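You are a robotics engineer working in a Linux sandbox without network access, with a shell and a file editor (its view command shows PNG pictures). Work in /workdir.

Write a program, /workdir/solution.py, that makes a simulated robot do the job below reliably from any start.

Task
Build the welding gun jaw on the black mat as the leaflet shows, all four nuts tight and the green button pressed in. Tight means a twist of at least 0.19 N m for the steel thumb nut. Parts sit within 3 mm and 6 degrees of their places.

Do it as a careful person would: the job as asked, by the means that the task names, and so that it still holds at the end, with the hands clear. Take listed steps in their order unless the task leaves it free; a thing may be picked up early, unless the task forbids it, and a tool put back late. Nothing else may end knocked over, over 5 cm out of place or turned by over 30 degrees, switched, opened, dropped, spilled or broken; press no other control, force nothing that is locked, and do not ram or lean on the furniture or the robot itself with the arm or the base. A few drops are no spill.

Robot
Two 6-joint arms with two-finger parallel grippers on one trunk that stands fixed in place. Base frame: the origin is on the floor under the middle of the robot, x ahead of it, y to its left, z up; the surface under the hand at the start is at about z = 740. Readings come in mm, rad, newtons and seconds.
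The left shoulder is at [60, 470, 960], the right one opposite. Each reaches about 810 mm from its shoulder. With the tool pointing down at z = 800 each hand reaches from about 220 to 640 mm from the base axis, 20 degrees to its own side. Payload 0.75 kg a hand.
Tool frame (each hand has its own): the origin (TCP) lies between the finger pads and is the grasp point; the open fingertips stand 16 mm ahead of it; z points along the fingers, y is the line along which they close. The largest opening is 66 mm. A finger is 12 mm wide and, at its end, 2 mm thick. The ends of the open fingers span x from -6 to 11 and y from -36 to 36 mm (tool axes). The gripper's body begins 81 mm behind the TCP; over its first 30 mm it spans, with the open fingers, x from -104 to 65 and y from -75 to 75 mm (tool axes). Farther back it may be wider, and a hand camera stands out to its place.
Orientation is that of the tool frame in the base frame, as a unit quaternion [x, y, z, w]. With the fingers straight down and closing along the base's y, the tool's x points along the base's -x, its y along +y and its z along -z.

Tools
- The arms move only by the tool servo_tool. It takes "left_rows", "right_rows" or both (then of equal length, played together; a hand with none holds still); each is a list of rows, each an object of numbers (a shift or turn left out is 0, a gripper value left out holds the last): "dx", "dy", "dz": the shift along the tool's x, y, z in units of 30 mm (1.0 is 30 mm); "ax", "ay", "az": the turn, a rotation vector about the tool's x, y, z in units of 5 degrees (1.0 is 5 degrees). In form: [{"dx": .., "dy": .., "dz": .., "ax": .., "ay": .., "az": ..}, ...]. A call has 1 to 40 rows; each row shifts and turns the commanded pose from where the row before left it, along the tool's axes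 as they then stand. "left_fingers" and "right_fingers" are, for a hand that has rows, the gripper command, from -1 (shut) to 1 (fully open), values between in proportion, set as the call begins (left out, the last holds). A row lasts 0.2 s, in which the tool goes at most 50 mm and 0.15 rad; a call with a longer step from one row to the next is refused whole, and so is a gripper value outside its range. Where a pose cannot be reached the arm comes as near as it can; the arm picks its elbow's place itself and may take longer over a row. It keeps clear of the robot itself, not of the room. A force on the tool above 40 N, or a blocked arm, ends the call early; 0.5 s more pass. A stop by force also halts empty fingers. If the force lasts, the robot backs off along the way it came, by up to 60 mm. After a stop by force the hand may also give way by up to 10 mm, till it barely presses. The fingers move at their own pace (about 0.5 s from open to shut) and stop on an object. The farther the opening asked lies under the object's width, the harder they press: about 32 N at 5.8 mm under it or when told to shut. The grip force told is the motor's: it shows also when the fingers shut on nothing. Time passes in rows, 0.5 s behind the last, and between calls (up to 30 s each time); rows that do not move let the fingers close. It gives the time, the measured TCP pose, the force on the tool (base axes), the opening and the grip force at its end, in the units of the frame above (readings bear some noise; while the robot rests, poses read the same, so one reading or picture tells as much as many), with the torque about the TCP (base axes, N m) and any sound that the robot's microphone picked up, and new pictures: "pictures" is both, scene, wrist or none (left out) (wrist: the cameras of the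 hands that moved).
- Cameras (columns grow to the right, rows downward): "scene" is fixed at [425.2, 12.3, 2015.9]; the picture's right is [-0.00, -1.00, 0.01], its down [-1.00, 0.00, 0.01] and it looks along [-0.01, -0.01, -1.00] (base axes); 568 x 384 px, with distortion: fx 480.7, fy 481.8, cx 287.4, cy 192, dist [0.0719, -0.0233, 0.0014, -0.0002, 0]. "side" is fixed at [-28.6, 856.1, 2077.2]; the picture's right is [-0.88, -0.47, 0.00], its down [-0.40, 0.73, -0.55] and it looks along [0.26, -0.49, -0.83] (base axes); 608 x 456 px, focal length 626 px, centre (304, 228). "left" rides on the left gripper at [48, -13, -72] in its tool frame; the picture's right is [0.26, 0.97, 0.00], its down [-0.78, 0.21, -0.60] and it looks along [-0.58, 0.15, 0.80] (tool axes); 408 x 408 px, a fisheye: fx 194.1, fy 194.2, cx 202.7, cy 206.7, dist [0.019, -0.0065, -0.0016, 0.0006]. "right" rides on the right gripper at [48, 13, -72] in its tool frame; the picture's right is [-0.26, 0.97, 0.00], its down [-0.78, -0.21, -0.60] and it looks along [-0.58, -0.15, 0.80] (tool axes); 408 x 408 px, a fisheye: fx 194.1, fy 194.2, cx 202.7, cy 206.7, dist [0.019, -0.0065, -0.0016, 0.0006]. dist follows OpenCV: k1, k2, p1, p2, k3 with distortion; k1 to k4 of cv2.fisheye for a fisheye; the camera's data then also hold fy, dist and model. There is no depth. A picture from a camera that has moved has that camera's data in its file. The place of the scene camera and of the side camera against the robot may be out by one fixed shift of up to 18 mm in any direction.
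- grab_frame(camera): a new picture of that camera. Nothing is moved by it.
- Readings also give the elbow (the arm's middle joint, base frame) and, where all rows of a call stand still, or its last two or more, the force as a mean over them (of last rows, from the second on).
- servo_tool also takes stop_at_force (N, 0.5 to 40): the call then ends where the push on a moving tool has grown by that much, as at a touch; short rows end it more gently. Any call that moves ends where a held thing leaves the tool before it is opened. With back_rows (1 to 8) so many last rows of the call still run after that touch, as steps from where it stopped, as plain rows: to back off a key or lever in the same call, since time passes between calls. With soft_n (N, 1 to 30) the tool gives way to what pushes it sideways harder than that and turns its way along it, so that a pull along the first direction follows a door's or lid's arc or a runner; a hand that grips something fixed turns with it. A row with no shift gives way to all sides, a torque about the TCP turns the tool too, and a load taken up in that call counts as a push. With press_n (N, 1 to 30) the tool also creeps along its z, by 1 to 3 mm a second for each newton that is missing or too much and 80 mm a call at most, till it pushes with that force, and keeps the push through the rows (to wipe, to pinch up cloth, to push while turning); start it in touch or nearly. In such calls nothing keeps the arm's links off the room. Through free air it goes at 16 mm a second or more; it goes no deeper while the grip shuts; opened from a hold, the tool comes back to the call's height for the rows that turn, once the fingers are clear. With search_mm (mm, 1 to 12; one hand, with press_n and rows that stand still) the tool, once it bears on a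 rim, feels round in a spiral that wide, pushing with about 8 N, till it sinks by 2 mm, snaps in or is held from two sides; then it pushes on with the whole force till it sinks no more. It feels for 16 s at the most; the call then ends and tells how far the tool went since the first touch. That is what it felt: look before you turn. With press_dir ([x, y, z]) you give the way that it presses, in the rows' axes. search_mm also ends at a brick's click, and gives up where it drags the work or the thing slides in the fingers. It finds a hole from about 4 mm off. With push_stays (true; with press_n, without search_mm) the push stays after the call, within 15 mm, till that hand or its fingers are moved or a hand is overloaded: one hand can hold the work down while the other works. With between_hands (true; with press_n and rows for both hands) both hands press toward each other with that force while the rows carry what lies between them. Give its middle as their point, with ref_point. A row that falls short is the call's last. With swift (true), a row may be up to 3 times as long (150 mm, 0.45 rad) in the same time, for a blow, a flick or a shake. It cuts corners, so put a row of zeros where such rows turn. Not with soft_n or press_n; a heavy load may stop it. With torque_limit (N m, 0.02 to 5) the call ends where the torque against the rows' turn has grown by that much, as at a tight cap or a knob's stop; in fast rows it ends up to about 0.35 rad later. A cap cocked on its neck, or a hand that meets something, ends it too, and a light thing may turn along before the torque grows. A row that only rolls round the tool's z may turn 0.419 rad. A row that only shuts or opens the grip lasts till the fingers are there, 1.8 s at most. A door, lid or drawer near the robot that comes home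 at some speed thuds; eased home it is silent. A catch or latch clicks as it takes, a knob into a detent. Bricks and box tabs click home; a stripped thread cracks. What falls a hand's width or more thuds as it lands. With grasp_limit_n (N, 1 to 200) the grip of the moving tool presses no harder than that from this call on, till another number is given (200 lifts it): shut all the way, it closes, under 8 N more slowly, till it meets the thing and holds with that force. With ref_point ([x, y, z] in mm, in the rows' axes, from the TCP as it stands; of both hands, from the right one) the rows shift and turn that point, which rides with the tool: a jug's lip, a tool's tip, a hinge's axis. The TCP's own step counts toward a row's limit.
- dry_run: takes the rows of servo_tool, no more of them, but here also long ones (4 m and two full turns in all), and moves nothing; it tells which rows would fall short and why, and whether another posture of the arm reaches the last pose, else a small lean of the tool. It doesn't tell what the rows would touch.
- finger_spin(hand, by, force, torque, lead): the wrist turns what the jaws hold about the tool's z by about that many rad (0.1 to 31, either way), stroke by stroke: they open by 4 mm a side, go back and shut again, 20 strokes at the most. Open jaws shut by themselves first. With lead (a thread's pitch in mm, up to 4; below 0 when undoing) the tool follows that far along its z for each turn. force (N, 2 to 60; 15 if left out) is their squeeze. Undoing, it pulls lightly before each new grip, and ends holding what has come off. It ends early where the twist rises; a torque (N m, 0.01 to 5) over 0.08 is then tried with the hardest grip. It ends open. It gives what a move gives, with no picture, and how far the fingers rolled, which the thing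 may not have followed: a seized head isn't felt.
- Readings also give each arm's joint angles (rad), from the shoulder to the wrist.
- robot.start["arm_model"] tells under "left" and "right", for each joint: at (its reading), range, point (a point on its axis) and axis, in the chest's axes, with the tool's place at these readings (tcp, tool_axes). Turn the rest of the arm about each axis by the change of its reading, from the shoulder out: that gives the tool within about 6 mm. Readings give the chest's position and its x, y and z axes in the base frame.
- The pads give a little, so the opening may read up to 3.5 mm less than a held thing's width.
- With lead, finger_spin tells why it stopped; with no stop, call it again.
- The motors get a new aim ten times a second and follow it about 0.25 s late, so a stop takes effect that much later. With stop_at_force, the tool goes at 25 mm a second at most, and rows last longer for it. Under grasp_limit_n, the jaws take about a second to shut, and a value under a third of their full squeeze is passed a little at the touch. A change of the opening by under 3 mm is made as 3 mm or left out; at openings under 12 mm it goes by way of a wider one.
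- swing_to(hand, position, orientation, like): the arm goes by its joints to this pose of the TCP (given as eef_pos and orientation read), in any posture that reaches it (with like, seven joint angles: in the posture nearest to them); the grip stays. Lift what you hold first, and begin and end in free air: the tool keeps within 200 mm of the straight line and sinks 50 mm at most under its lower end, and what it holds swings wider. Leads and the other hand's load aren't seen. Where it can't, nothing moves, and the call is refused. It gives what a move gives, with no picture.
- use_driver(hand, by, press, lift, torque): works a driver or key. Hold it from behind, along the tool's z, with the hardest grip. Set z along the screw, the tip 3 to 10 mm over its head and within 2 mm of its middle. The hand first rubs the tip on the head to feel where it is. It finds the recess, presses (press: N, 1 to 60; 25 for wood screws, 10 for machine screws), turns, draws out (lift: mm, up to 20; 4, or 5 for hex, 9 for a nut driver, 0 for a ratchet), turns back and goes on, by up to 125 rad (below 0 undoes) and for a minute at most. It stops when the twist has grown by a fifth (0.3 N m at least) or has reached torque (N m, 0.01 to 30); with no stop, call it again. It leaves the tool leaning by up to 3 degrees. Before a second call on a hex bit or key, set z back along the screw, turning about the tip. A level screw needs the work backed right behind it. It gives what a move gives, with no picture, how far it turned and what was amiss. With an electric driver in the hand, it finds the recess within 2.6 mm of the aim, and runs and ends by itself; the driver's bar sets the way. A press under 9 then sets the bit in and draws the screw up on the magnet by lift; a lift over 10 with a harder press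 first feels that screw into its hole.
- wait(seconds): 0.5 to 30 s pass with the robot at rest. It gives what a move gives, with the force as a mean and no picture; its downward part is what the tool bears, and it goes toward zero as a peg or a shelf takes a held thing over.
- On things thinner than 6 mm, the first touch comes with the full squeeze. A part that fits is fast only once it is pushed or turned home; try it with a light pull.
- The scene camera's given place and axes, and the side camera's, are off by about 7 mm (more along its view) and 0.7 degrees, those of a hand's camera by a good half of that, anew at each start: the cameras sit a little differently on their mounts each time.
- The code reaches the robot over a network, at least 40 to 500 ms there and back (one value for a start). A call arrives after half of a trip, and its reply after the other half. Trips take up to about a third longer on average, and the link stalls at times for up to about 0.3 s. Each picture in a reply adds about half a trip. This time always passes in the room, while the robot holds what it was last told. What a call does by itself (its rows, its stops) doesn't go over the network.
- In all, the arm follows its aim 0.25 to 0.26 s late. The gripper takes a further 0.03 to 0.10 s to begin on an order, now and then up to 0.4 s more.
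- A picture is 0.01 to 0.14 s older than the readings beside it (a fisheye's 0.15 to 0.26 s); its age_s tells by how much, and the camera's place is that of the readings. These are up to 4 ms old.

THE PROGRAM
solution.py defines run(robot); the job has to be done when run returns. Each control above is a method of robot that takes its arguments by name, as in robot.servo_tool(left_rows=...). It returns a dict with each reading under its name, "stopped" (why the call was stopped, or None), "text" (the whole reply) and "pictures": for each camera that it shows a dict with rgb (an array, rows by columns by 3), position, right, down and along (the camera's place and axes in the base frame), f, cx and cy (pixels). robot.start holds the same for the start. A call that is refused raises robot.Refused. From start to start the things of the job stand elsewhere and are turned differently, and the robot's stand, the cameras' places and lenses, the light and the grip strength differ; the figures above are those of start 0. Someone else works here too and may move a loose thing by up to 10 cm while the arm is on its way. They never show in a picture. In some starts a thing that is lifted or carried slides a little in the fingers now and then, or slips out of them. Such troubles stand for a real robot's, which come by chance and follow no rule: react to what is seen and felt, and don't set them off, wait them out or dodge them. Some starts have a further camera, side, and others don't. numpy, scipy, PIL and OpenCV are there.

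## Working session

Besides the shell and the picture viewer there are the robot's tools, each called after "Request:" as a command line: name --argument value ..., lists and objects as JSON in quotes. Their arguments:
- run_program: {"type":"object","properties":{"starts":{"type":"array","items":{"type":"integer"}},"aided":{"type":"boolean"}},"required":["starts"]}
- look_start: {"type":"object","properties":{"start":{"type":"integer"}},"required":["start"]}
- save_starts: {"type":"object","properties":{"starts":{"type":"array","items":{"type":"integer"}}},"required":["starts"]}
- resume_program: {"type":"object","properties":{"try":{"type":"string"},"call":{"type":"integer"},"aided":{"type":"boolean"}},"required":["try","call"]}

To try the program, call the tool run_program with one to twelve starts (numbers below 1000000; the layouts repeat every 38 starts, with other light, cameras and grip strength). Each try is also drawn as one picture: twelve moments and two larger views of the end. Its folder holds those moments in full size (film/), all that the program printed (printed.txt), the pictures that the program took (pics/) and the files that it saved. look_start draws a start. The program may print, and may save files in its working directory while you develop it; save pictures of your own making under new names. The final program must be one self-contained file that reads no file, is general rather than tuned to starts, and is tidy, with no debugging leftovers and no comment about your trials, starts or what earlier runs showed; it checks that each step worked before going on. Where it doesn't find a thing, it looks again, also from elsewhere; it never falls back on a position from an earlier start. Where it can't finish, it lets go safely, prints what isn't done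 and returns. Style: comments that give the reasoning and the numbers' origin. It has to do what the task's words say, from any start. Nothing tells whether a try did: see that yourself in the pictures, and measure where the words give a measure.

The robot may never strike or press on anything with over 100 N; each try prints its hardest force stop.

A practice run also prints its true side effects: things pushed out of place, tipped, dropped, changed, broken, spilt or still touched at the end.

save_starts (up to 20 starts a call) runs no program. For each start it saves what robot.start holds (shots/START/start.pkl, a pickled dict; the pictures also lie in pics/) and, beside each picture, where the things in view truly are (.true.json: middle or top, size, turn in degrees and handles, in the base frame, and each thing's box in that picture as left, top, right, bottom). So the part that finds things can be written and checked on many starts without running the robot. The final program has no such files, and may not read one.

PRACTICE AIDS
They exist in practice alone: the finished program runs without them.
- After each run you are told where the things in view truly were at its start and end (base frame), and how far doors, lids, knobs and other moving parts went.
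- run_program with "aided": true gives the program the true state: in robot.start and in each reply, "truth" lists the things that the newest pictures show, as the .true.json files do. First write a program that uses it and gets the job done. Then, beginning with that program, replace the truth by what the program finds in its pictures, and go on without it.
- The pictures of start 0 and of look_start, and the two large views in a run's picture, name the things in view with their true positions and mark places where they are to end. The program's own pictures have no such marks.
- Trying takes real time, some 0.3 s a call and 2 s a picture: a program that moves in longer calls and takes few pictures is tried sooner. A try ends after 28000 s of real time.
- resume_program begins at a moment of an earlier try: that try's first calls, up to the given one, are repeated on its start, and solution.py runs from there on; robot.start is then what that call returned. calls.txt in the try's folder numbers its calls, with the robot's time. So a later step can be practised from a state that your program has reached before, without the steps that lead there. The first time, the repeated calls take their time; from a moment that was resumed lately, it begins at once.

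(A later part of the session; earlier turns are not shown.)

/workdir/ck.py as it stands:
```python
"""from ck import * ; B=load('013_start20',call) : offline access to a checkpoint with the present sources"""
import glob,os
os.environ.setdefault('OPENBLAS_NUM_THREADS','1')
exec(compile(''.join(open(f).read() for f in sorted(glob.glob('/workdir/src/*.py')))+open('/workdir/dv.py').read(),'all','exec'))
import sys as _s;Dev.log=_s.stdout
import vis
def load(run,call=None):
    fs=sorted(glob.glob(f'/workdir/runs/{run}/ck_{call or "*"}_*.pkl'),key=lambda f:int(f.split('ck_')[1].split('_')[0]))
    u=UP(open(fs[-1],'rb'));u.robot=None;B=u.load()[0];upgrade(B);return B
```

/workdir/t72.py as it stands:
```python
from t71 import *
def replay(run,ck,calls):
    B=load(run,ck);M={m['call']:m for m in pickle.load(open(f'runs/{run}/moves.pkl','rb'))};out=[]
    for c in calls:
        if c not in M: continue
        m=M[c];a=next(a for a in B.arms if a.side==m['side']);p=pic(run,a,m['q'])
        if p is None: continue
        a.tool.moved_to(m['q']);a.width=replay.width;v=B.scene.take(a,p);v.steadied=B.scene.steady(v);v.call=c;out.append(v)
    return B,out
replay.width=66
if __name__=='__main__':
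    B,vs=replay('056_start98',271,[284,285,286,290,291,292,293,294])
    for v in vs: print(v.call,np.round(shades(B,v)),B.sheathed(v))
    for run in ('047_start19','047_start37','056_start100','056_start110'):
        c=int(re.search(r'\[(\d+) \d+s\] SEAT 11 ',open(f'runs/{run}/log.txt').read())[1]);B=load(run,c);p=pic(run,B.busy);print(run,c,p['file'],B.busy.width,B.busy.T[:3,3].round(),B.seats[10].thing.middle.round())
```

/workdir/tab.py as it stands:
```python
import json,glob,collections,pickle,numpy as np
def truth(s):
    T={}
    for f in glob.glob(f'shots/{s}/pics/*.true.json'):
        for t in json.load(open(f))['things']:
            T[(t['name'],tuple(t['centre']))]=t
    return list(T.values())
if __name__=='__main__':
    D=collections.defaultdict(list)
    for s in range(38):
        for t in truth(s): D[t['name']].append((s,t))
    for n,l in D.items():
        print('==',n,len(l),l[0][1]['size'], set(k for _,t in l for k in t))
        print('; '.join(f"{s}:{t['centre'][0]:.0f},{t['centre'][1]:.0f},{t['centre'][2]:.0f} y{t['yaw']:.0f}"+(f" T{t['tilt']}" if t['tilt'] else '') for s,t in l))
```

```bash
cd /workdir; cat t75.py; cat fe.py; cat fc.py; cat fe_old.log | head -80; ls cache
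```

```text
from t72 import *
def conf(run,ck,calls,place,kind=SLEEVE,show=None):
    B,vs=replay(run,ck,calls);S=B.scene
    t=S.put(kind,kind.resting(np.eye(3),*place[:2],place[2]-8),S.LOOSE);t.doubtful=True
    if show:
        sh=[Sheet(v) for v in vs];[s.mark_odd([x for x in S.things if x is not t],S.bench) for s in sh];ims=[]
        for s in sh:
            g=Glance(s,t.middle);p=g.paint('white');px=(g.centre+np.stack(np.meshgrid(*[np.arange(-52,53)/g.scale]*2),-1)).astype(np.float32)
            ims+=[cv2.remap(s.view.rgb,px,None,1)]+[np.dstack([np.clip(255*x,0,255).astype(np.uint8) for x in y]) for y in ([g.odd]*3,[-p,p,0*p],[norm(g.edges)]*3)]
        vis.save(show,cv2.resize(vis.mont(ims,4),None,fx=2.5,fy=2.5))
    r=S.confirm(t);print(run,calls,r,t.middle.round(),[(k.name.split()[1],round(float(m)),round(float(sh),2),round(np.arccos(T[2,2])/DEG),apply(T,k.shape.middle).round()) for m,sh,k,T in S.answers][:4])
if __name__=='__main__':
    conf('056_start84',203,[122,124],(230,385,777),show='a')
    conf('056_start84',203,[31,32],(230,385,777),show='b')
# evaluates find_small on cached surveys
from fc import *
import tab
NAME={WHITE_WASHER:'white thrust washer',BROWN_WASHER:'brown insulating washer',BUSH:'brass pivot bush',SLEEVE:'white insulating sleeve',SPACER:'black spacer',PIN:'steel link pin',BUTTON:'green trigger button'}
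def ev(run):
    S=cached(run);T=tab.truth(int(run.split('start')[1])%38);t=time.process_time();S.find_small(Relief(S.views))
    nm=lambda k:k.name.split()[1]
    wrong=[nm(t.kind)+'?'*int(t.doubtful)+str(t.middle.round()) for t in S.all(*NAME) if all(norm(x['centre']-t.middle)>14 for x in T if x['name']==NAME[t.kind])]
    missed=[(nm(k),np.round(x['centre']).astype(int).tolist(),next((i for i,p in enumerate(S.unknown) if norm((p-x['centre'])[:2])<16),None)) for k in NAME for x in T if x['name']==NAME[k] and all(norm(x['centre']-t.middle)>14 for t in S.all(k))]
    print(f"{run} lack {[nm(k) for k in S.lacking([NUT])]} missed {missed} wrong {wrong} doubt {[nm(t.kind) for t in S.things if t.doubtful]} unk {len(S.unknown)} {time.process_time()-t:.0f}s",flush=True)
    return S
if __name__=='__main__':
    runs=sys.argv[2:] or sorted(os.path.basename(f)[:-4] for f in glob.glob('cache/*.pkl'))
    k,n=map(int,sys.argv[1].split('/'))
    for run in runs[k::n]: ev(run)
# caches the scene after find_furniture: fc.py run...
from ck import *
class Fake:
    def __init__(s,n): s.start=n
def cached(run):
    u=UP(open(f'cache/{run}.pkl','rb'));u.robot=None;return u.load()
if __name__=='__main__':
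  for run in sys.argv[1:]:
    d=pickle.load(open(f'runs/{run}/survey.pkl','rb'));S=Finder();F=Fake(d['start']);arms={h:Arm(F,S,h) for h in('left','right')}
    for side,r in d['log']:
        arms[side].read(r);S.take(arms[side],r['pictures'][side])
    for a in arms.values():
        vs=[v for v in S.views if v.arm is a];a.wood=wood_colour(vs);any(S.calibrate(vs[k:k+2]) for k in range(0,len(vs)-1,2));a.robot=None;a.reply=None
    assert S.find_furniture()
    PK(open(f'cache/{run}.pkl','wb')).dump(S);print(run,len(S.views),flush=True)
039_start24 lack [] missed [('sleeve', [484, 271, 773], 5)] wrong ['sleeve?[306.  40. 759.]'] doubt ['sleeve', 'button'] unk 22 24s
040_start8 lack [] missed [('sleeve', [225, 384, 773], 17)] wrong [] doubt ['nut', 'pin'] unk 23 25s
042_start0 lack [] missed [('pin', [660, 388, 751], 2)] wrong ['pin?[384. -12. 747.]'] doubt ['button', 'nut', 'sleeve', 'pin'] unk 27 25s
042_start16 lack [] missed [] wrong [] doubt ['pin', 'nut'] unk 24 21s
042_start20 lack [] missed [] wrong [] doubt ['pin'] unk 23 23s
042_start30 lack [] missed [] wrong [] doubt ['nut'] unk 24 19s
042_start31 lack [] missed [] wrong [] doubt ['nut', 'nut', 'sleeve'] unk 27 20s
042_start7 lack [] missed [('pin', [489, 229, 747], 0)] wrong ['pin?[419. 369. 745.]'] doubt ['button', 'sleeve', 'pin'] unk 25 22s
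043_start33 lack [] missed [('pin', [625, 72, 751], 1)] wrong ['pin?[305. 285. 749.]'] doubt ['nut', 'sleeve', 'pin'] unk 26 23s
047_start1 lack [] missed [] wrong [] doubt ['spacer'] unk 21 22s
047_start10 lack [] missed [('sleeve', [299, 302, 761], 5)] wrong [] doubt [] unk 23 23s
056_start100 lack [] missed [('sleeve', [484, 271, 773], 23)] wrong ['sleeve?[362. 299. 744.]'] doubt ['washer', 'nut', 'button', 'sleeve'] unk 26 22s
056_start102 lack [] missed [('sleeve', [206, 314, 755], None)] wrong [] doubt ['pin', 'washer'] unk 26 24s
056_start103 lack [] missed [] wrong [] doubt ['sleeve'] unk 23 22s
056_start110 lack [] missed [('sleeve', [718, 320, 755], 10)] wrong ['sleeve?[388. 300. 744.]'] doubt ['sleeve', 'button'] unk 26 20s
056_start111 lack [] missed [('washer', [475, 287, 768], 5)] wrong [] doubt ['button', 'sleeve'] unk 23 21s
056_start84 lack [] missed [('sleeve', [225, 384, 773], None)] wrong [] doubt ['pin'] unk 25 23s
056_start87 lack [] missed [] wrong [] doubt ['sleeve'] unk 24 22s
056_start91 lack [] missed [] wrong [] doubt ['pin', 'sleeve', 'nut', 'bush'] unk 28 23s
056_start93 lack [] missed [] wrong [] doubt ['nut'] unk 20 22s
056_start98 lack [] missed [] wrong [] doubt ['sleeve', 'washer'] unk 25 22s
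039_start24.pkl
040_start8.pkl
042_start0.pkl
042_start16.pkl
042_start20.pkl
042_start30.pkl
042_start31.pkl
042_start7.pkl
043_start33.pkl
047_start1.pkl
047_start10.pkl
056_start100.pkl
056_start102.pkl
056_start103.pkl
056_start110.pkl
056_start111.pkl
056_start84.pkl
056_start87.pkl
056_start91.pkl
056_start93.pkl
056_start94.pkl
056_start98.pkl
```

```bash
cd /workdir; sed -n 240,342p src/g_finder.py; cat src/c_parts.py
```

```text
        if facing.any():
            area = cv2.contourArea(cv2.convexHull(self.spot(skin).astype(np.float32))) * facing.sum() / (slant > 0.25).sum()
            total += 0.13 * area * View.sample(self.paint(shape.paint[0]), self.spot(skin[facing]) + moves) @ (slant[facing] / slant[facing].sum())
        return total


class Finder(Scene):
    LOOSE = spread((3, 3, 2.5), (2.5, 2.5, 2))

    def __init__(self):
        super().__init__()
        self.bench = None  # the corners of the bench top
        self.unknown = []  # places where something shows that is none of the known things
        self.vacant = []  # places where a close look has found no part
        self.phantoms = []  # (kind, place) of likenesses on which the fingers have shut without meeting anything
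        self.ghosts = []  # what is yet to be built, and the way there

    def settle(self, views):
        """Steadies the views that show known things, the most telling ones first."""
        sure = [thing for thing in self.things if thing.sure]
        amount = lambda view: sum(len(lines["points"]) for *_, lines in self.sightings(view, [t for t in sure if t not in view.used], 330))
        for count, view in sorted(((amount(view), view) for view in views), key=lambda pair: -pair[0]):
            if count > 30:
                self.steady(view)

    def start_over(self):
        """Fits all pictures anew to all that has been found, since early fits to few lines can have gone astray."""
        self.P[:] = 0
        for member in self.members:
            self.P[member.slot, member.slot] = member.prior
        for arm in {view.arm for view in self.views}:
            present = arm.q
            arm.tool.errors.values[:] = 0
            arm.tool.absorb(-arm.tool.rest)
            for view in self.views:
                if view.arm is arm:
                    arm.tool.moved_to(view.q)
                    view.frame.reset(np.eye(4), np.zeros((6, 6)), arm.camera)
                    view.frame.hang_on(None)
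                    view.used = set()
            arm.tool.moved_to(present)
        self.settle(self.views)

    def facing(self, thing, views, most=6):
        """The views that show most of a thing."""
        seen = [(sum(1 / norm(lines["points"] - view.eye) ** 2), view) for v in views for view, _, lines in self.sightings(v, [thing])]
        return [view for _, view in sorted(seen, key=lambda pair: -pair[0])[:most]]

    def find_base(self, views):
        """The first things to be found, in pictures whose poses are still several degrees off."""
        rough, tried = RESTING + spread((10, 10, 0.5), (0, 0, 3)), []
        for _, T in Relief(views).search(BASE, np.eye(3), 2, self.random, [], "black")[:4]:
            plate = self.put(BASE, T, rough)
            shares = [(self.fit([view], [plate]).share(), view) for view in self.facing(plate, views, 4)]
            self.forget(plate)
            if shares:
                tried.append((np.mean([share for share, _ in shares]), T, max(shares, key=lambda pair: pair[0])[1]))
        share, T, view = max(tried, key=lambda entry: entry[0], default=(0, None, None))
        if share > 0.55:
            plate = self.put(BASE, T, rough)
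            plate.prior = RESTING + spread((3.5, 3.5, 0.5), (0, 0, 2))
            self.steady(view)
            self.settle(self.facing(plate, [other for other in views if other.arm is view.arm], 4))
        return share > 0.55

    def overlap(self, kind, T, leave_out=()):
        """The share of a thing that would lie inside known things."""
        skin = kind.shape.skin[::1 + len(kind.shape.skin) // 300]
        points = apply(T, skin[:, :3] - 1.5 * skin[:, 3:])
        inside = np.zeros(len(points), bool)
        for thing in self.things:
            if thing not in leave_out and norm(thing.middle - apply(T, kind.shape.middle)) < thing.shape.radius + kind.shape.radius:
                inside |= thing.shape.sunk(apply(inverse(thing.T), points), 1)
        return inside.mean()

    def find_leaflet(self, relief):
        """The leaflet stands about a hand's width behind the mat, where the wood ends along a line of its width."""
        seen = relief.layer("seen", 0)
        wood = 2 * relief.layer("wood", 0) - seen / (seen + 0.1)  # 1 on wood, -1 off it, 0 where no picture shows
        probes = np.add.outer(np.arange(-245, 246, 10), 1j * np.array([-12, -4, 4, 12])).ravel()
        signs = np.where((abs(probes.real) < 210) & (probes.imag > 0), -1, 1)
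        behind = apply(self.one(BASE).T, (105, 225, 0))[:2]
        best = np.r_[behind, heading(self.one(BASE).T)][None]
        for width in (1, 0.2, 0.05):
            poses = best[np.arange(9000) % len(best)] + self.random.uniform(-width, width, (9000, 3)) * (70, 190, 0.4)
            cells = ((poses[:, :2] - relief.CORNER) @ (1, 1j) + np.exp(1j * poses[:, 2]) * probes[:, None]).T / Sheet.CELL
            scores = cv2.remap(wood, cells.imag.astype(np.float32), cells.real.astype(np.float32), cv2.INTER_LINEAR) @ signs
            best = poses[np.argsort(0.03 * norm(poses[:, :2] - behind) - scores)[:10]]
        self.put(LEAFLET, flat_pose(*best[0, :2], TABLE, best[0, 2]), RESTING).sure = False

    def find_large(self, kind, relief, views):
        """Looks for one more thing of a large kind."""
        guesses = [(merit, T) for R in kind.rests for level in ((0, 12) if kind is STRIP else (0,))
                   for merit, T in relief.search(kind, R, level, self.random, self.things, "wood" if kind is MAT else None)]
        if kind is RACK:  # its strips hide most of it, but tell where it may be
            guesses += [(0.5, flat_pose(*apply(strip.T, (0, y, 0))[:2], TABLE, heading(strip.T)))
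                        for strip in self.all(STRIP) for y in (-29, 29) if strip.middle[2] > TABLE + 12]
        vacant = lambda T: kind is MAT or self.overlap(kind, T) < 0.12 and all(
            norm((twin.middle - apply(T, kind.shape.middle))[:2]) > 20 for twin in self.all(kind))
        guesses = sorted((guess for guess in guesses if vacant(guess[1])), key=lambda guess: -guess[0])
        level = RESTING + spread((3.5, 3.5, 0), (0, 0, 2))
        tried = []
        for merit, T in guesses[:6]:


# ----------------------------------------------------------------------------------------------
# The parts, as measured in hand-camera pictures. Rounded edges make small parts look about 0.4 mm
# thinner than they are; the sizes here are the ones that a picture shows. A part's frame has its
# origin under its main hole; when built in, x points to the robot's right, y away from it, z up.
# ----------------------------------------------------------------------------------------------
STUDS = dict(A=(0.0, 0.0), B=(95.0, 0.0), P=(120.0, 50.0), C=(-5.0, 100.0))
LEVER_HOLE, BUTTON_HOLE = (120.0, 100.0), (50.0, 95.0)
LONG, SHORT = 62.0, 57.0  # the tops of studs A and B, which take a washer under the nut, and of P and C
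PLATE = [(-25, -16.6), (130, -16.6), (147.8, 1.2), (147.8, 66.6), (95.3, 119), (-10, 119), (-25, 104)]
TRAY_PEGS = [(-85 + 50 * k, 12) for k in range(3)] + [(-86, -38.5)] + [(-80 + 53 * k, -90) for k in range(4)]
TRAY_STANDS = [(-75, 75, 25), (0, 75, 25), (75, 75, 15), (75, 20, 15)]  # bars: middle and half length


class Kind:
    """A sort of thing. rests: the rotations in which it lies still on a level top.

    Turned parts have a profile of (z0, z1, diameter) steps; any turn about their z is as good as another.
    """

    def __init__(self, name, pieces, count=1, profile=None, grips=(), two_faced=False, rests=(np.eye(3),), mass=0.0):
        self.name, self.count, self.profile, self.grips, self.two_faced, self.mass = name, count, profile, grips, two_faced, mass
        self.shape = Shape(*pieces)
        self.rests = list(rests)
        self.height = self.shape.cloud[:, 2].max()
        self.centre = grips[0][0][:3, 3] if grips else self.shape.middle  # of its mass

    def resting(self, R, x, y, level):
        """The pose with rotation R whose middle is over (x, y) and whose lowest point is on level."""
        middle = R @ self.shape.middle
        return pose((x - middle[0], y - middle[1], level - (self.shape.cloud @ R[2]).min()), R)


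def turned(name, count, profile, bore, paint):
    """A turned part. It rests on an end, on its side unless it is flat, or leaning on the rims of its two steps."""
    (_, step, narrow), (_, height, wide) = profile[0], profile[-1]
    leans = [0] + [np.pi / 2] * (height > 10) + [np.pi, np.arctan2(step, (wide - narrow) / 2)] * (wide > narrow)
    pieces = [post(0, 0, z0, z1, d, paint, (True, d == wide)) for z0, z1, d in profile]
    pieces += [hole(0, 0, 0, height, bore)] if bore else []
    return Kind(name, pieces, count, profile, two_faced=wide == narrow, rests=[rot(Y * lean) for lean in leans])


def copper(path, tip):
    """A bent copper tube at half the block's height, and the brass tip at its end."""
    path = [np.array([x, y, 9.0]) for x, y in path + [tip]]
    return tube(path[:-1], 7.8, "copper") + tube(path[-2:], 7.3, "brass")


def sheet_on_stand(width, height, lean):
    """A sheet that leans back from its lower edge; only its own four edges count as lines."""
    depth = height * np.sin(lean)
    wedge = prism(rectangle(-width / 2, width / 2, 0, depth + 30, 0),
                  rectangle(-width / 2, width / 2, depth, depth + 2, height * np.cos(lean)), "paper", 12)
    wedge.creases = wedge.creases[wedge.creases[:, :3] @ wedge.planes[0, :3] > -0.1]
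    return wedge


def pinch(point, width, cost=0.0, yaw=0, roll=0):
    """A grip on a part that is not turned: a point between the pads and the width there.

    The pads close along the part's y, turned by yaw and roll (degrees). A grip that costs 1 or more
    is off the centre of mass, and only good for shifting the part.
    """
    return pose(point, rot(Z * yaw * DEG) @ rot(X * roll * DEG)), width, cost


BASE = Kind("base plate", [slab(PLATE, 0, 8, "blue")] + [post(*xy, 8, LONG if name in "AB" else SHORT, 7.4, "steel") for name, xy in STUDS.items()])
MAT = Kind("mat", [box(-175, 175, -90, 90, 0, 1.8, "black", 9)])
TRAY = Kind("tray", [box(-110, 110, -115, 115, 0, 17.6, "grey", 7), hole(-25, -38.4, 0, 17.6, 6.7, False),
                     hole(45, -38.4, 0, 17.6, 12.7, False)] + [post(x, y, 17.6, 23.3, 6.2, "grey", (False, True)) for x, y in TRAY_PEGS]
            + [box(x - 6, x + 6, y - half, y + half, 17.6, 25.8, "grey") for x, y, half in TRAY_STANDS])
RACK = Kind("rack", [box(x - 6, x + 6, -48, 48, 0, 12, "grey") for x in (-30, 30)] + [box(-24, 24, -3, 3, 0, 6, "grey")])
LEAFLET = Kind("leaflet", [sheet_on_stand(420, 297, 30 * DEG)])
STRIP = Kind("brown strip", [box(-65, 65, -14.9, 14.9, 0, 6, "brown"), hole(-47.5, 0, 0, 6, 14.2), hole(47.5, 0, 0, 6, 14.2)],
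             2, grips=[pinch((x, 0, 3), 30, abs(x) / 150 + (abs(x) > 20)) for x in (0, -12, 12, -57, 57)], two_faced=True)
STRAIGHT = Kind("straight arm", [box(-17.4, 135, -14.9, 14.9, 0, 17.6, "steel"), hole(0, 0, 0, 17.6, 13.8), hole(95, 0, 0, 17.6, 13.8)]
                + copper([(135, 0), (252, 0), (261, 4), (264, 13)], (264, 27)),
                grips=[pinch((106, 0, 9), 30), pinch((80, 0, 9), 30, 1), pinch((126, 0, 9), 30, 1)], mass=0.42)
HOOKED = Kind("hooked arm", [slab([(-71, -16), (31, -16), (35, -12), (35, 12), (31, 16), (-71, 16), (-75, 12), (-75, -12)], 0, 17.6, "steel"),
                             hole(0, 0, 0, 17.6, 18.6), box(-11, 11, 15, 60, 0, 5.8, "steel"), hole(0, 50, 0, 5.8, 6.3)]
              + copper([(35, 0), (52, 2), (80, 28), (96, 35), (114, 37), (130, 31), (140, 20), (141, 8)], (141, -7)),
              grips=[pinch((23, 0, 9), 32), pinch((0, 31, 3), 22, 1, yaw=90)], mass=0.4)
HOOKED_ENDS = [pinch((105, 36, 9), 15.6), pinch((-52, 0, 9), 32, 0.3)]  # the grips that turn it on its bush; the farther out, the finer
CYLINDER = Kind("air cylinder", [box(16, 26, -13.5, 13.5, 0, 27.4, "black", 3), box(26, 77, -12.3, 12.3, 1.4, 26, "steel", 3),
                                 box(77, 87.5, -13.5, 13.5, 0, 27.4, "black", 3), post(0, 0, 0, 11.5, 21.8, "black"), hole(0, 0, 0, 11.5, 9.6),
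                                 post(125, 0, 12, 20, 17, "steel"), hole(125, 0, 12, 20, 8), rod((87.5, 0, 15), (117, 0, 15), 2.9, "steel", (False, False))],
                # It may lie on any of its four sides. Held by the round rod, it can be rolled from one to the next.
                grips=[pinch((x, 0, 13.7), 25, abs(x - 52) / 100, roll=roll) for x in (52, 44, 60) for roll in (0, 90, 180, 270)]
                + [pinch((99, 0, 15), 5.8, 1.2, roll=roll) for roll in (45, 135, 225, 315)] + [pinch((0, 0, 6), 21.8, 1.2, yaw) for yaw in (-30, 30)],
                rests=[rot(X * a * np.pi / 2) for a in (0, 1, -1, 2)], mass=0.12)
TOP = Kind("handle plate", [slab(PLATE, 0, 7.7, "blue"), box(31.4, 86.6, 39, 57.2, 7.7, 38.5, "black"), hole(*BUTTON_HOLE, 0, 7.7, 12.2)]
           + [hole(x, y, 0, 7.7, 8.6) for x, y in STUDS.values()], grips=[pinch((59, 48, 23), 19), pinch((59, 48, 23), 55.5, 0.4, yaw=90)], mass=0.4)
WHITE_WASHER = turned("white washer", 2, [(0, 6, 48)], 18.4, "white")
BROWN_WASHER = turned("brown washer", 2, [(0, 5, 24)], 9, "brown")
BUSH = turned("brass bush", 1, [(0, 29.5, 17.5)], 8.6, "brass")
SLEEVE = turned("white sleeve", 2, [(0, 29.7, 12.7)], 8, "white")
SPACER = turned("black spacer", 1, [(0, 17.6, 17.5)], 9, "black")
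NUT = turned("thumb nut", 4, [(0, 4.6, 17), (4.6, 15.4, 24.2)], 9, "steel")
PIN = turned("link pin", 1, [(0, 14, 5.6), (14, 22.6, 13.6)], None, "steel")
BUTTON = turned("green button", 1, [(0, 6.8, 11.3), (6.8, 17, 19.6)], None, "green")
SMALL = (BUSH, SLEEVE, SPACER, NUT, PIN, BUTTON, WHITE_WASHER, BROWN_WASHER)
LARGE = (STRIP, STRAIGHT, HOOKED, CYLINDER, TOP)
MOVABLE = SMALL + LARGE

# The gripper in the tool frame, measured from its own camera and from the other hand's. The
# fingers (y from half the opening) taper to a tip 10 mm wide whose middle is at x = 3.4.
TIP_Z, PAD_X = 17.8, 3.4
FINGERS = {side: Shape(prism(rectangle(-22.1, 19.8, side * 5.6, side * 26.8, -40), rectangle(-1.5, 8.3, 0, side * 1.9, TIP_Z), "black", 2.5),
                       rod((16.7, side * 6, -48.5), (16.7, side * 25.7, -48.5), 10.7, "black"),
                       box(-29, 21, side * 5.6, side * 26, -75, -40, "black", 8)) for side in (1, -1)}
BODY = Shape(box(-23, 23, -47, 47, -81, -64, "black", 9), box(-23, 23, -75, 75, -111, -81, "black", 9),
             box(-25, 25, -25, 25, -215, -111, "black", 12), box(-108, -23, -24, 24, -138, -78, "black", 12))
LENS_BOX = Shape(box(-12, 12, -12, 12, -24, -1, "black", 6))
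# The robot's own platform and its arms' feet in the base frame, as far out as dry_run keeps the hands from them.
PLATFORM = Shape(box(-300, 168, -610, 610, 770, 834, "black", 60), *(box(-50, 168, y - 175, y + 175, 834, 850, "black", 60) for y in (-470, 470)))

# How each paint looks beside the bench's wood: log(red / green), log(blue / green) and log brightness,
# less the wood's. Given are a face that looks up, a wall in the shade, and the scatter about them.
PAINTS = dict(
    wood=((0, 0, 0.08), (0.03, -0.04, -0.45), (0.04, 0.06, 0.15)),
    black=((-0.18, 0.29, -0.75), (0, 0.05, -1.9), (0.08, 0.14, 0.22)),
    blue=((-0.45, 0.6, -0.2), (-0.65, 0.72, -1.5), (0.13, 0.1, 0.25)),
    brass=((0, -0.42, 0), (0.18, -0.85, -0.9), (0.1, 0.17, 0.3)),
    brown=((0.15, 0.13, -0.38), (0.2, 0.03, -1.1), (0.07, 0.08, 0.2)),
    copper=((0.29, -0.16, -0.1), (0.37, -0.24, -0.7), (0.09, 0.11, 0.3)),
    green=((-0.97, -0.29, -0.5), (-0.66, -0.46, -1.3), (0.25, 0.18, 0.3)),
    grey=((-0.22, 0.32, 0.08), (-0.12, 0.23, -0.9), (0.04, 0.06, 0.15)),
    steel=((-0.21, 0.3, 0.42), (-0.03, 0.08, -0.55), (0.06, 0.09, 0.25)),
    white=((-0.2, 0.28, 0.4), (-0.1, 0.19, -0.35), (0.05, 0.07, 0.2)),
    paper=((-0.12, 0.17, 0.1), (-0.3, 0.35, -0.7), (0.08, 0.09, 0.25)))
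```

```bash
cd /workdir; cat src/i_hands.py
```

```text
# ----------------------------------------------------------------------------------------------
# Looking, travelling, picking up and putting down
# ----------------------------------------------------------------------------------------------
def leaning(lean, towards, looks):
    """The tool pointing down with its camera looking along azimuth looks, then leaned towards an azimuth."""
    return rot(np.array([np.sin(towards), -np.cos(towards), 0]) * lean) @ rot(Z * looks) @ DOWN


def azimuth(v):
    return np.arctan2(v[1], v[0])


class Hands:
    def __init__(self, robot):
        self.scene = Finder()
        self.arms = [Arm(robot, self.scene, side) for side in ("left", "right")]
        self.busy = None  # the arm that is over the bench; the other one is parked
        self.lost = []  # (kind, last place) of the parts that have gone astray
        self.misses = {}  # how many searches in a row have failed, by kind
        self.upset = False  # a step has been broken off, and the hand is wherever that happened

    def ground(self, arm):
        return Ground([thing for thing in self.scene.things if thing is not arm.held])

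    def home(self, arm):
        return pose((330, 640 * arm.sign, 1000), DOWN)

    def park(self):
        if self.busy:
            arm = self.busy
            arm.follow(self.ground(arm).route(arm, self.home(arm)), opening=OPEN)
            arm.swing(arm.q)
            self.busy = None

    def travel(self, arm, T, ground=None, **options):
        """Goes to T, or as near above it as is safe."""
        if self.busy is not arm:
            self.park()
        self.busy, ground = arm, ground or self.ground(arm)
        T = arm.within_reach(shifted(T, Z * max(ground.rise(arm, T), 0)))
        return arm.follow(ground.route(arm, T), 32 if arm.held else 45, **options)

    def look(self, arm, unsure=None):
        """Learns from the picture of the arm's last move, or from a new one."""
        if arm.side not in (arm.reply.get("pictures") or {}):
            arm.follow([], picture=True)
        view = self.scene.take(arm, arm.reply["pictures"].pop(arm.side))
        view.steadied = self.scene.steady(view, (arm.held, unsure))
        if thing := arm.held:  # it may have slid along the pads, or swung between them; the spacer shows too little to tell
            pads = pose((PAD_X, 0, TIP_Z - 5))
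            swung = [pads @ pose(R=rot(Y * swing * DEG)) @ inverse(pads) @ thing.local
                     for swing in ((0,) if thing.kind is SPACER else (0, 20, -20, 40, -40, 60, -60))]
            pivots = [carry((T - pads)[:3, 3]) for T in swung]
            self.track(thing, [view], others=[(T, M @ spread((4, 0.3, 4), (0.5, 10, 0.5)) @ M.T) for T, M in zip(swung, pivots)])
        return view

    def glance(self, arm, unsure=None):
        view = self.look(arm, unsure)
        self.scene.drop_views()
        return view

    def track(self, thing, views, least=0.45, others=()):
        """Fits one thing to pictures, and gives the share of its lines found, or 0 if that isn't above least.

        Unless it plainly is where it should be, it is tried with more doubt, and then in others (pose, doubt).
        """
        believed, best = thing.local, (least,)
        doubt = about_middle(thing.kind, believed, thing.wobble(2.5, 4))
        for k, (T, extra) in enumerate([(believed, 0 * doubt), (believed, doubt), *others]):
            thing.local = T
            thing.loosen(extra)
            match = self.scene.fit(views, [thing], least=3)
            thing.loosen(-extra)
            worth = match.share() - 0.15 * (k > 1) if match else 0  # a wide search also finds chance likenesses
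            if worth > best[0]:
                best = (worth, T, extra, match)
                if worth > 0.7:
                    break
        thing.local = believed
        if len(best) == 1:
            return 0
        _, thing.local, extra, match = best
        thing.loosen(extra)
        match.keep()
        return match.share()

    def viewpoint(self, arm, place, turn, back=45, height=60):
        """A pose from which the camera sees a place at a slant between the open fingers, turned so far from the arm's line.

        Close to the robot's platform there is no room to stand back, and the hand goes farther round.
        """
        towards = azimuth(arm.radial(place))
        lean = np.arcsin(np.clip((norm((place - arm.tool.shoulder)[:2]) - back - 550) / HAND, 0, 0.55))
        for looks in towards + turn + np.copysign(35 * DEG, turn) * np.arange(4):
            position = place + height * Z - back * rot(Z * looks)[:, 0]
            if position[0] > 235:
                break
        return pose(position, leaning(lean, towards, looks))

    def round_about(self, place):
        """Five (arm, pose) stations that cover 15 cm round a place."""
        arm = self.nearest_arm(place)
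        places = [place + rot(Z * azimuth(arm.radial(place))) @ (x, y, 0) for x, y in ((-70, -65), (-70, 65), (0, 0), (50, 65), (50, -65))]
        return [(arm, self.viewpoint(arm, place, turn * DEG, 30, 125)) for place, turn in zip(places, (25, -25, 0, -35, 35))]

    def visit(self, stations):
        """Takes views from some (arm, pose) stations."""
        ground = Ground(self.scene.things)
        self.scene.drop_views()
        for arm, T in stations:
            self.travel(arm, T, ground, picture=True, opening=OPEN)
            self.look(arm)
        return self.scene.views

    def nearest_arm(self, place):
        """The busy arm if it reaches well enough."""
        return min(self.arms, key=lambda arm: max(norm((place - arm.tool.shoulder)[:2]), 640) + 10 * (arm is not self.busy) + 0.01 * norm(place - arm.tool.shoulder))

    def look_round(self, thing):
        """Takes views of a thing from two sides."""
        arm, thing.sure = self.nearest_arm(thing.middle), False
        turns = (35 * DEG, -35 * DEG)[::1 if arm.q[5] < 0 else -1]
        return self.visit([(arm, self.viewpoint(arm, thing.middle, turn, 45, 60 if thing.kind in SMALL else 100)) for turn in turns])

    def examine(self, thing):
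        """Makes sure of what a loose thing is and how it lies, and tells whether it is there; if not, it is forgotten."""
        views = self.look_round(thing)
        if thing.kind in SMALL:
            found = self.scene.confirm(thing) or not thing.doubtful and self.track(thing, views, 0.72)
        else:
            if thing.kind is CYLINDER:
                self.scene.turn_about(thing)
            found = self.track(thing, views, 0.55)
        self.scene.drop_views()
        thing.sure = True
        if not found and thing.doubtful:
            self.scene.vacant.append(thing.middle)
            self.scene.forget(thing)
        elif not found:
            self.lose(thing)
        return found

    def stations(self, arm, again=False):
        """Rows of views that cover the bench: some looking ahead, and one back towards the robot.

        A second round stands between the places of the first and also looks farther out.
        """
        ys = np.array((620, 480, 340, 200, 60) if arm.sign > 0 else (-400, -240, -80)) - 70 * again
        rows = ((410, 0, 28), (520, 22, 28), (600, 35, 20), (350, 0, None)) if again else ((370, 0, 28), (540, 22, 28), (330, 0, None))
        for row, (x, lean, turn) in enumerate(rows):
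            for i, y in enumerate(ys[::(-1) ** row]):
                towards = azimuth(arm.radial(np.array([x, y, 0])))
                looks = (-1) ** (i + again) * turn * DEG if turn else towards - arm.sign * (150 - 45 * (i % 2)) * DEG
                yield arm.within_reach(pose((x, y, 885), leaning(lean * DEG, towards, looks)))

    def search(self, kind, near=None):
        """Looks for one more thing of a kind: round where it last was, closely at what is unexplained, and all over the bench."""
        scene, misses = self.scene, self.misses.get(kind, 0)
        real = lambda: sum(not thing.doubtful for thing in scene.all(kind))
        known = real()
        if misses or near is not None:
            scene.vacant = []
        rounds = [[] if near is None else self.round_about(near)]
        rounds += [[(arm, shifted(T, (-20 * misses, 25 * misses, 0))) for arm in self.arms for T in self.stations(arm, again)] for again in (True, False)]
        for k, stations in enumerate(rounds * (misses < 3)):
            if stations:
                relief = Relief(self.visit(stations))
                scene.find_small(relief) if kind in SMALL else scene.find_large(kind, relief, scene.views)
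                scene.drop_views()
            if k == 1:  # a small part hardly stands out of the bright arms
                scene.unknown[6:6] = [apply(thing.T, (x, 0, 30)) for thing in scene.all(STRAIGHT, HOOKED) if not thing.built
                                      for x in ((0, 30, 60, 90, 120) if thing.kind is STRAIGHT else (-60, -30, 0, 25))]
            for _ in range((8, 20, 8)[k] * (kind in SMALL)):
                scene.unknown = scene.unexplained(scene.unknown)
                doubtful = [thing for thing in scene.all(*SMALL) if thing.doubtful]
                if real() > known or not (doubtful or scene.unknown):
                    break
                if not doubtful:
                    place = scene.unknown.pop(0)
                    doubtful = [scene.put(kind, kind.resting(np.eye(3), *place[:2], place[2] - 8), scene.LOOSE)]
                    doubtful[0].doubtful = True
                self.examine(doubtful[0])
            if real() > known:
                self.misses[kind] = 0
                return
        self.misses[kind], scene.phantoms = misses + 1, []
        raise Trouble(f"the {kind.name} was not found")

    def take_stock(self):
        """Makes sure that every part is known before any is touched, since the hands can only keep clear of those."""
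        scene = self.scene
        for thing in scene.all(*SMALL):
            if thing.doubtful:
                self.examine(thing)
        self.lost = [(kind, None) for kind in scene.lacking((*MOVABLE, TRAY))]
        return True

    def lose(self, thing):
        self.scene.drop_views()
        self.scene.forget(thing)
        self.lost.append((thing.kind, np.r_[thing.middle[:2], TABLE + 15]))

    def close_on(self, thing, leg):
        """Closes the fingers on a thing as a leg of a plan says."""
        arm, start = leg["arm"], leg["start"]
        grip = inverse(leg["seen at"]) @ start["tool"]
        arm.tried.append(start["tool"])
        self.travel(arm, thing.T @ grip, picture=True, opening=start["opening"])
        seen = self.track(thing, [self.look(arm, thing)], 0.5)
        self.scene.drop_views()
        if not seen or norm(thing.T[:3, 3] - leg["seen at"][:3, 3]) > 8:
            raise Trouble(f"the {thing.kind.name} has moved")
        arm.follow(arm.line(shifted(thing.T @ grip, 10 * along_pads(thing.T @ grip)), thing.T @ grip), 12, picture=True, free=False)
        self.glance(arm)
        miss = lambda: gap(arm.T, thing.T @ grip)[:3] @ arm.T[:3, :3]
        if (abs(miss()) > (1.5, 2.5, 1.0)).any():
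            arm.follow(arm.line(thing.T @ grip), 12, free=False)
        if (abs(miss()) > (5, 7, 7.5 if thing.kind in (STRAIGHT, HOOKED, TOP) else 5)).any():
            raise Trouble(f"the hand does not get at the {thing.kind.name}")
        arm.servo([{}] * 3, opening=0)
        thing.missed += arm.width < 3
        if thing.missed > 1 and thing.kind in SMALL:
            self.scene.phantoms.append((thing.kind, thing.middle))
            self.lose(thing)
        if not -3.5 < arm.width - leg["width"] < 2.5:
            raise Trouble(f"the fingers shut to {arm.width:.0f} mm on the {thing.kind.name}")

    def take_hold(self, arm, thing):
        """The pads have centred the thing and squared it to themselves; the rest of its pose stays as seen."""
        arm.held, arm.held_width, arm.tool.payload, thing.sure = thing, arm.width, thing.kind.mass, False
        arm.source = dict(part=thing.T, tool=arm.T, rise=1.0, opening=arm.width + 10)
        thing.hang_on(arm.tool)
        thing.loosen(about_middle(thing.kind, thing.local, spread((0.5, 3, 0.5), (3, 1, 3))))
        R, point = thing.local[:3, :3], np.array([PAD_X, 0, TIP_Z - 5])
        if thing.kind.profile:
            centre = thing.local[:3, 3] + R[:, 2] * (R[:, 2] @ (point - thing.local[:3, 3]))
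            square = [R[:, 2]]
        else:
            place = min((thing.local @ place for place, *_ in thing.kind.grips), key=lambda T: norm(T[:3, 3] - point) - 200 * abs(T[1, 1]))
            centre, square = place[:3, 3], [place[:3, 0], place[:3, 2]]
        J = np.zeros((1 + len(square), len(self.scene.P)))
        J[:, thing.slot] = [carry(centre - thing.local[:3, 3])[1]] + [np.r_[0, 0, 0, np.cross(axis, Y)] for axis in square]
        self.scene.observe(J, -np.r_[centre[1], np.array(square)[:, 1]], np.r_[0.3, [0.7 * DEG] * len(square)])

    def held_grip(self, arm):
        """The grip as it has turned out, in the form that the planner takes."""
        thing = arm.held
        if thing.kind.profile:
            side = thing.local[1, :3]
            thing.local = thing.local @ flat_pose(0, 0, 0, np.arctan2(-side[0], side[1]))
        return dict(T=inverse(thing.local)[None], width=np.array([arm.width + 1]), cost=np.zeros(1))

    def let_go(self, arm, opening, parent=None):
        thing, arm.held, arm.tool.payload = arm.held, None, 0.0
        thing.hang_on(parent)
        arm.servo([{}] * 3, opening=opening)
        arm.droop[:] = 0
        return thing

    def lift(self, arm, height):
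        """Raises the hand. A part that is too heavy so far out is first drawn nearer along the bench, the freest way."""
        T, ways = arm.T, []
        excess = lambda shift: arm.tool.strain(shifted(T, shift), arm.tool.payload) - arm.heavy - 0.3
        if arm.held and excess(0 * Z) > 0:
            ground, cloud = self.ground(arm), arm.held.cloud[::3]
            for turn in (0, 25, -25, 50, -50):
                shifts = np.outer(-5 * np.arange(1, 30), rot(Z * turn * DEG) @ arm.radial(T[:3, 3]))
                shifts = shifts[:1 + sum(excess(shift) > 0 for shift in shifts)]
                hits = sum((ground.under(cloud + shift, 3) > cloud[:, 2] + 5).sum() for shift in shifts)
                ways.append((hits + len(shifts), shifts[-1]))
            arm.follow(arm.line(shifted(T, min(ways, key=lambda way: way[0])[1] + 2 * Z)), 8, free=False)
        arm.follow(arm.line(shifted(arm.T, height * Z)), 15, picture=True, free=False)
        self.glance(arm)

    def bring(self, arm, stops):
        """Takes the held part to above one of stops and gives the leg's end, or None if it can't be put there as it is held.

        A grip never turns out quite as planned, and the part may swing on the way.
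        """
        thing = arm.held
        for _ in range(3):
            leg = Planner(self.scene, self.arms, thing).plan(stops, (), self.held_grip(arm), [arm], 4)
            if not leg:
                break
            grip = thing.local
            self.travel(arm, leg["end"]["tool"], picture=True)
            seen = thing in self.glance(arm).used or thing.kind in SMALL  # a small one may hardly show against the fingers
            if seen and norm(gap(grip, thing.local)[3:]) < 6 * DEG:
                return leg["end"]
        return None

    def put_down(self, arm, end):
        thing = arm.held
        target = end["part"] @ inverse(thing.local)
        try:
            arm.follow(arm.line(shifted(target, (6 + end["rise"]) * Z), shifted(target, (end["rise"] - 0.5) * Z)), 10, free=False)
        except Trouble:  # it has met something or slipped out, and is best left there
            self.lose(self.let_go(arm, end["opening"]))
            raise
        self.let_go(arm, end["opening"]).legs += 1
        thing.reset(end["part"], about_middle(thing.kind, end["part"], RESTING + spread((2, 2, 0.5), (0, 0, 3))))
        arm.follow(arm.line(shifted(arm.T, 25 * along_pads(arm.T))), 15, free=False)

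    def set_aside(self, arm):
        """Lays the held part on a free spot. If it hangs too askew for that, it goes back to where it came from."""
        thing = arm.held
        end = self.bring(arm, Planner(self.scene, self.arms, thing).spots(thing.middle))
        if not end:
            end = arm.source
            self.travel(arm, end["tool"])
            thing.local = inverse(end["tool"]) @ end["part"]  # the bench levels it again
        self.put_down(arm, end)

    def recover(self):
        """After a mishap: gets the busy hand up and empty."""
        arm = self.busy
        self.scene.drop_views()
        if arm is None:
            return
        arm.servo([{}] * 2)
        arm.aim = None
        if arm.emptied:
            self.lose(self.let_go(arm, OPEN / 2))
        elif not arm.held:
            arm.servo([{}] * 3, opening=arm.width + 8)
        try:
            self.lift(arm, max(self.ground(arm).rise(arm, arm.T), 40))
        except Trouble:  # what does not come up stays behind, but is not let fall
            if arm.held and not arm.emptied:
                cloud = arm.held.cloud
                above = (cloud[:, 2] - self.ground(arm).under(cloud, 2)).min()
                arm.follow(arm.line(shifted(arm.T, -max(above - 2, 0) * Z)), 10, free=False)
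            if arm.held:
                self.lose(self.let_go(arm, arm.width + 10))
            raise
        if arm.held:
            self.set_aside(arm)

    def persist(self, step, *arguments, patience=8):
        """Repeats a step until it says that it is done, clearing up after each mishap."""
        mishaps = []
        for _ in range(3 * patience):
            try:
                if self.upset:
                    self.recover()
                self.upset = False
                while self.lost:
                    kind, near = self.lost.pop()
                    if self.scene.lacking([kind]):
                        self.search(kind, near)
                if step(*arguments):
                    return
            except Trouble as trouble:
                self.upset = True
                mishaps.append(str(trouble))
                if len(mishaps) >= patience:
                    break
        raise Trouble("; ".join(dict.fromkeys(mishaps)) or "the step came to no end")
```

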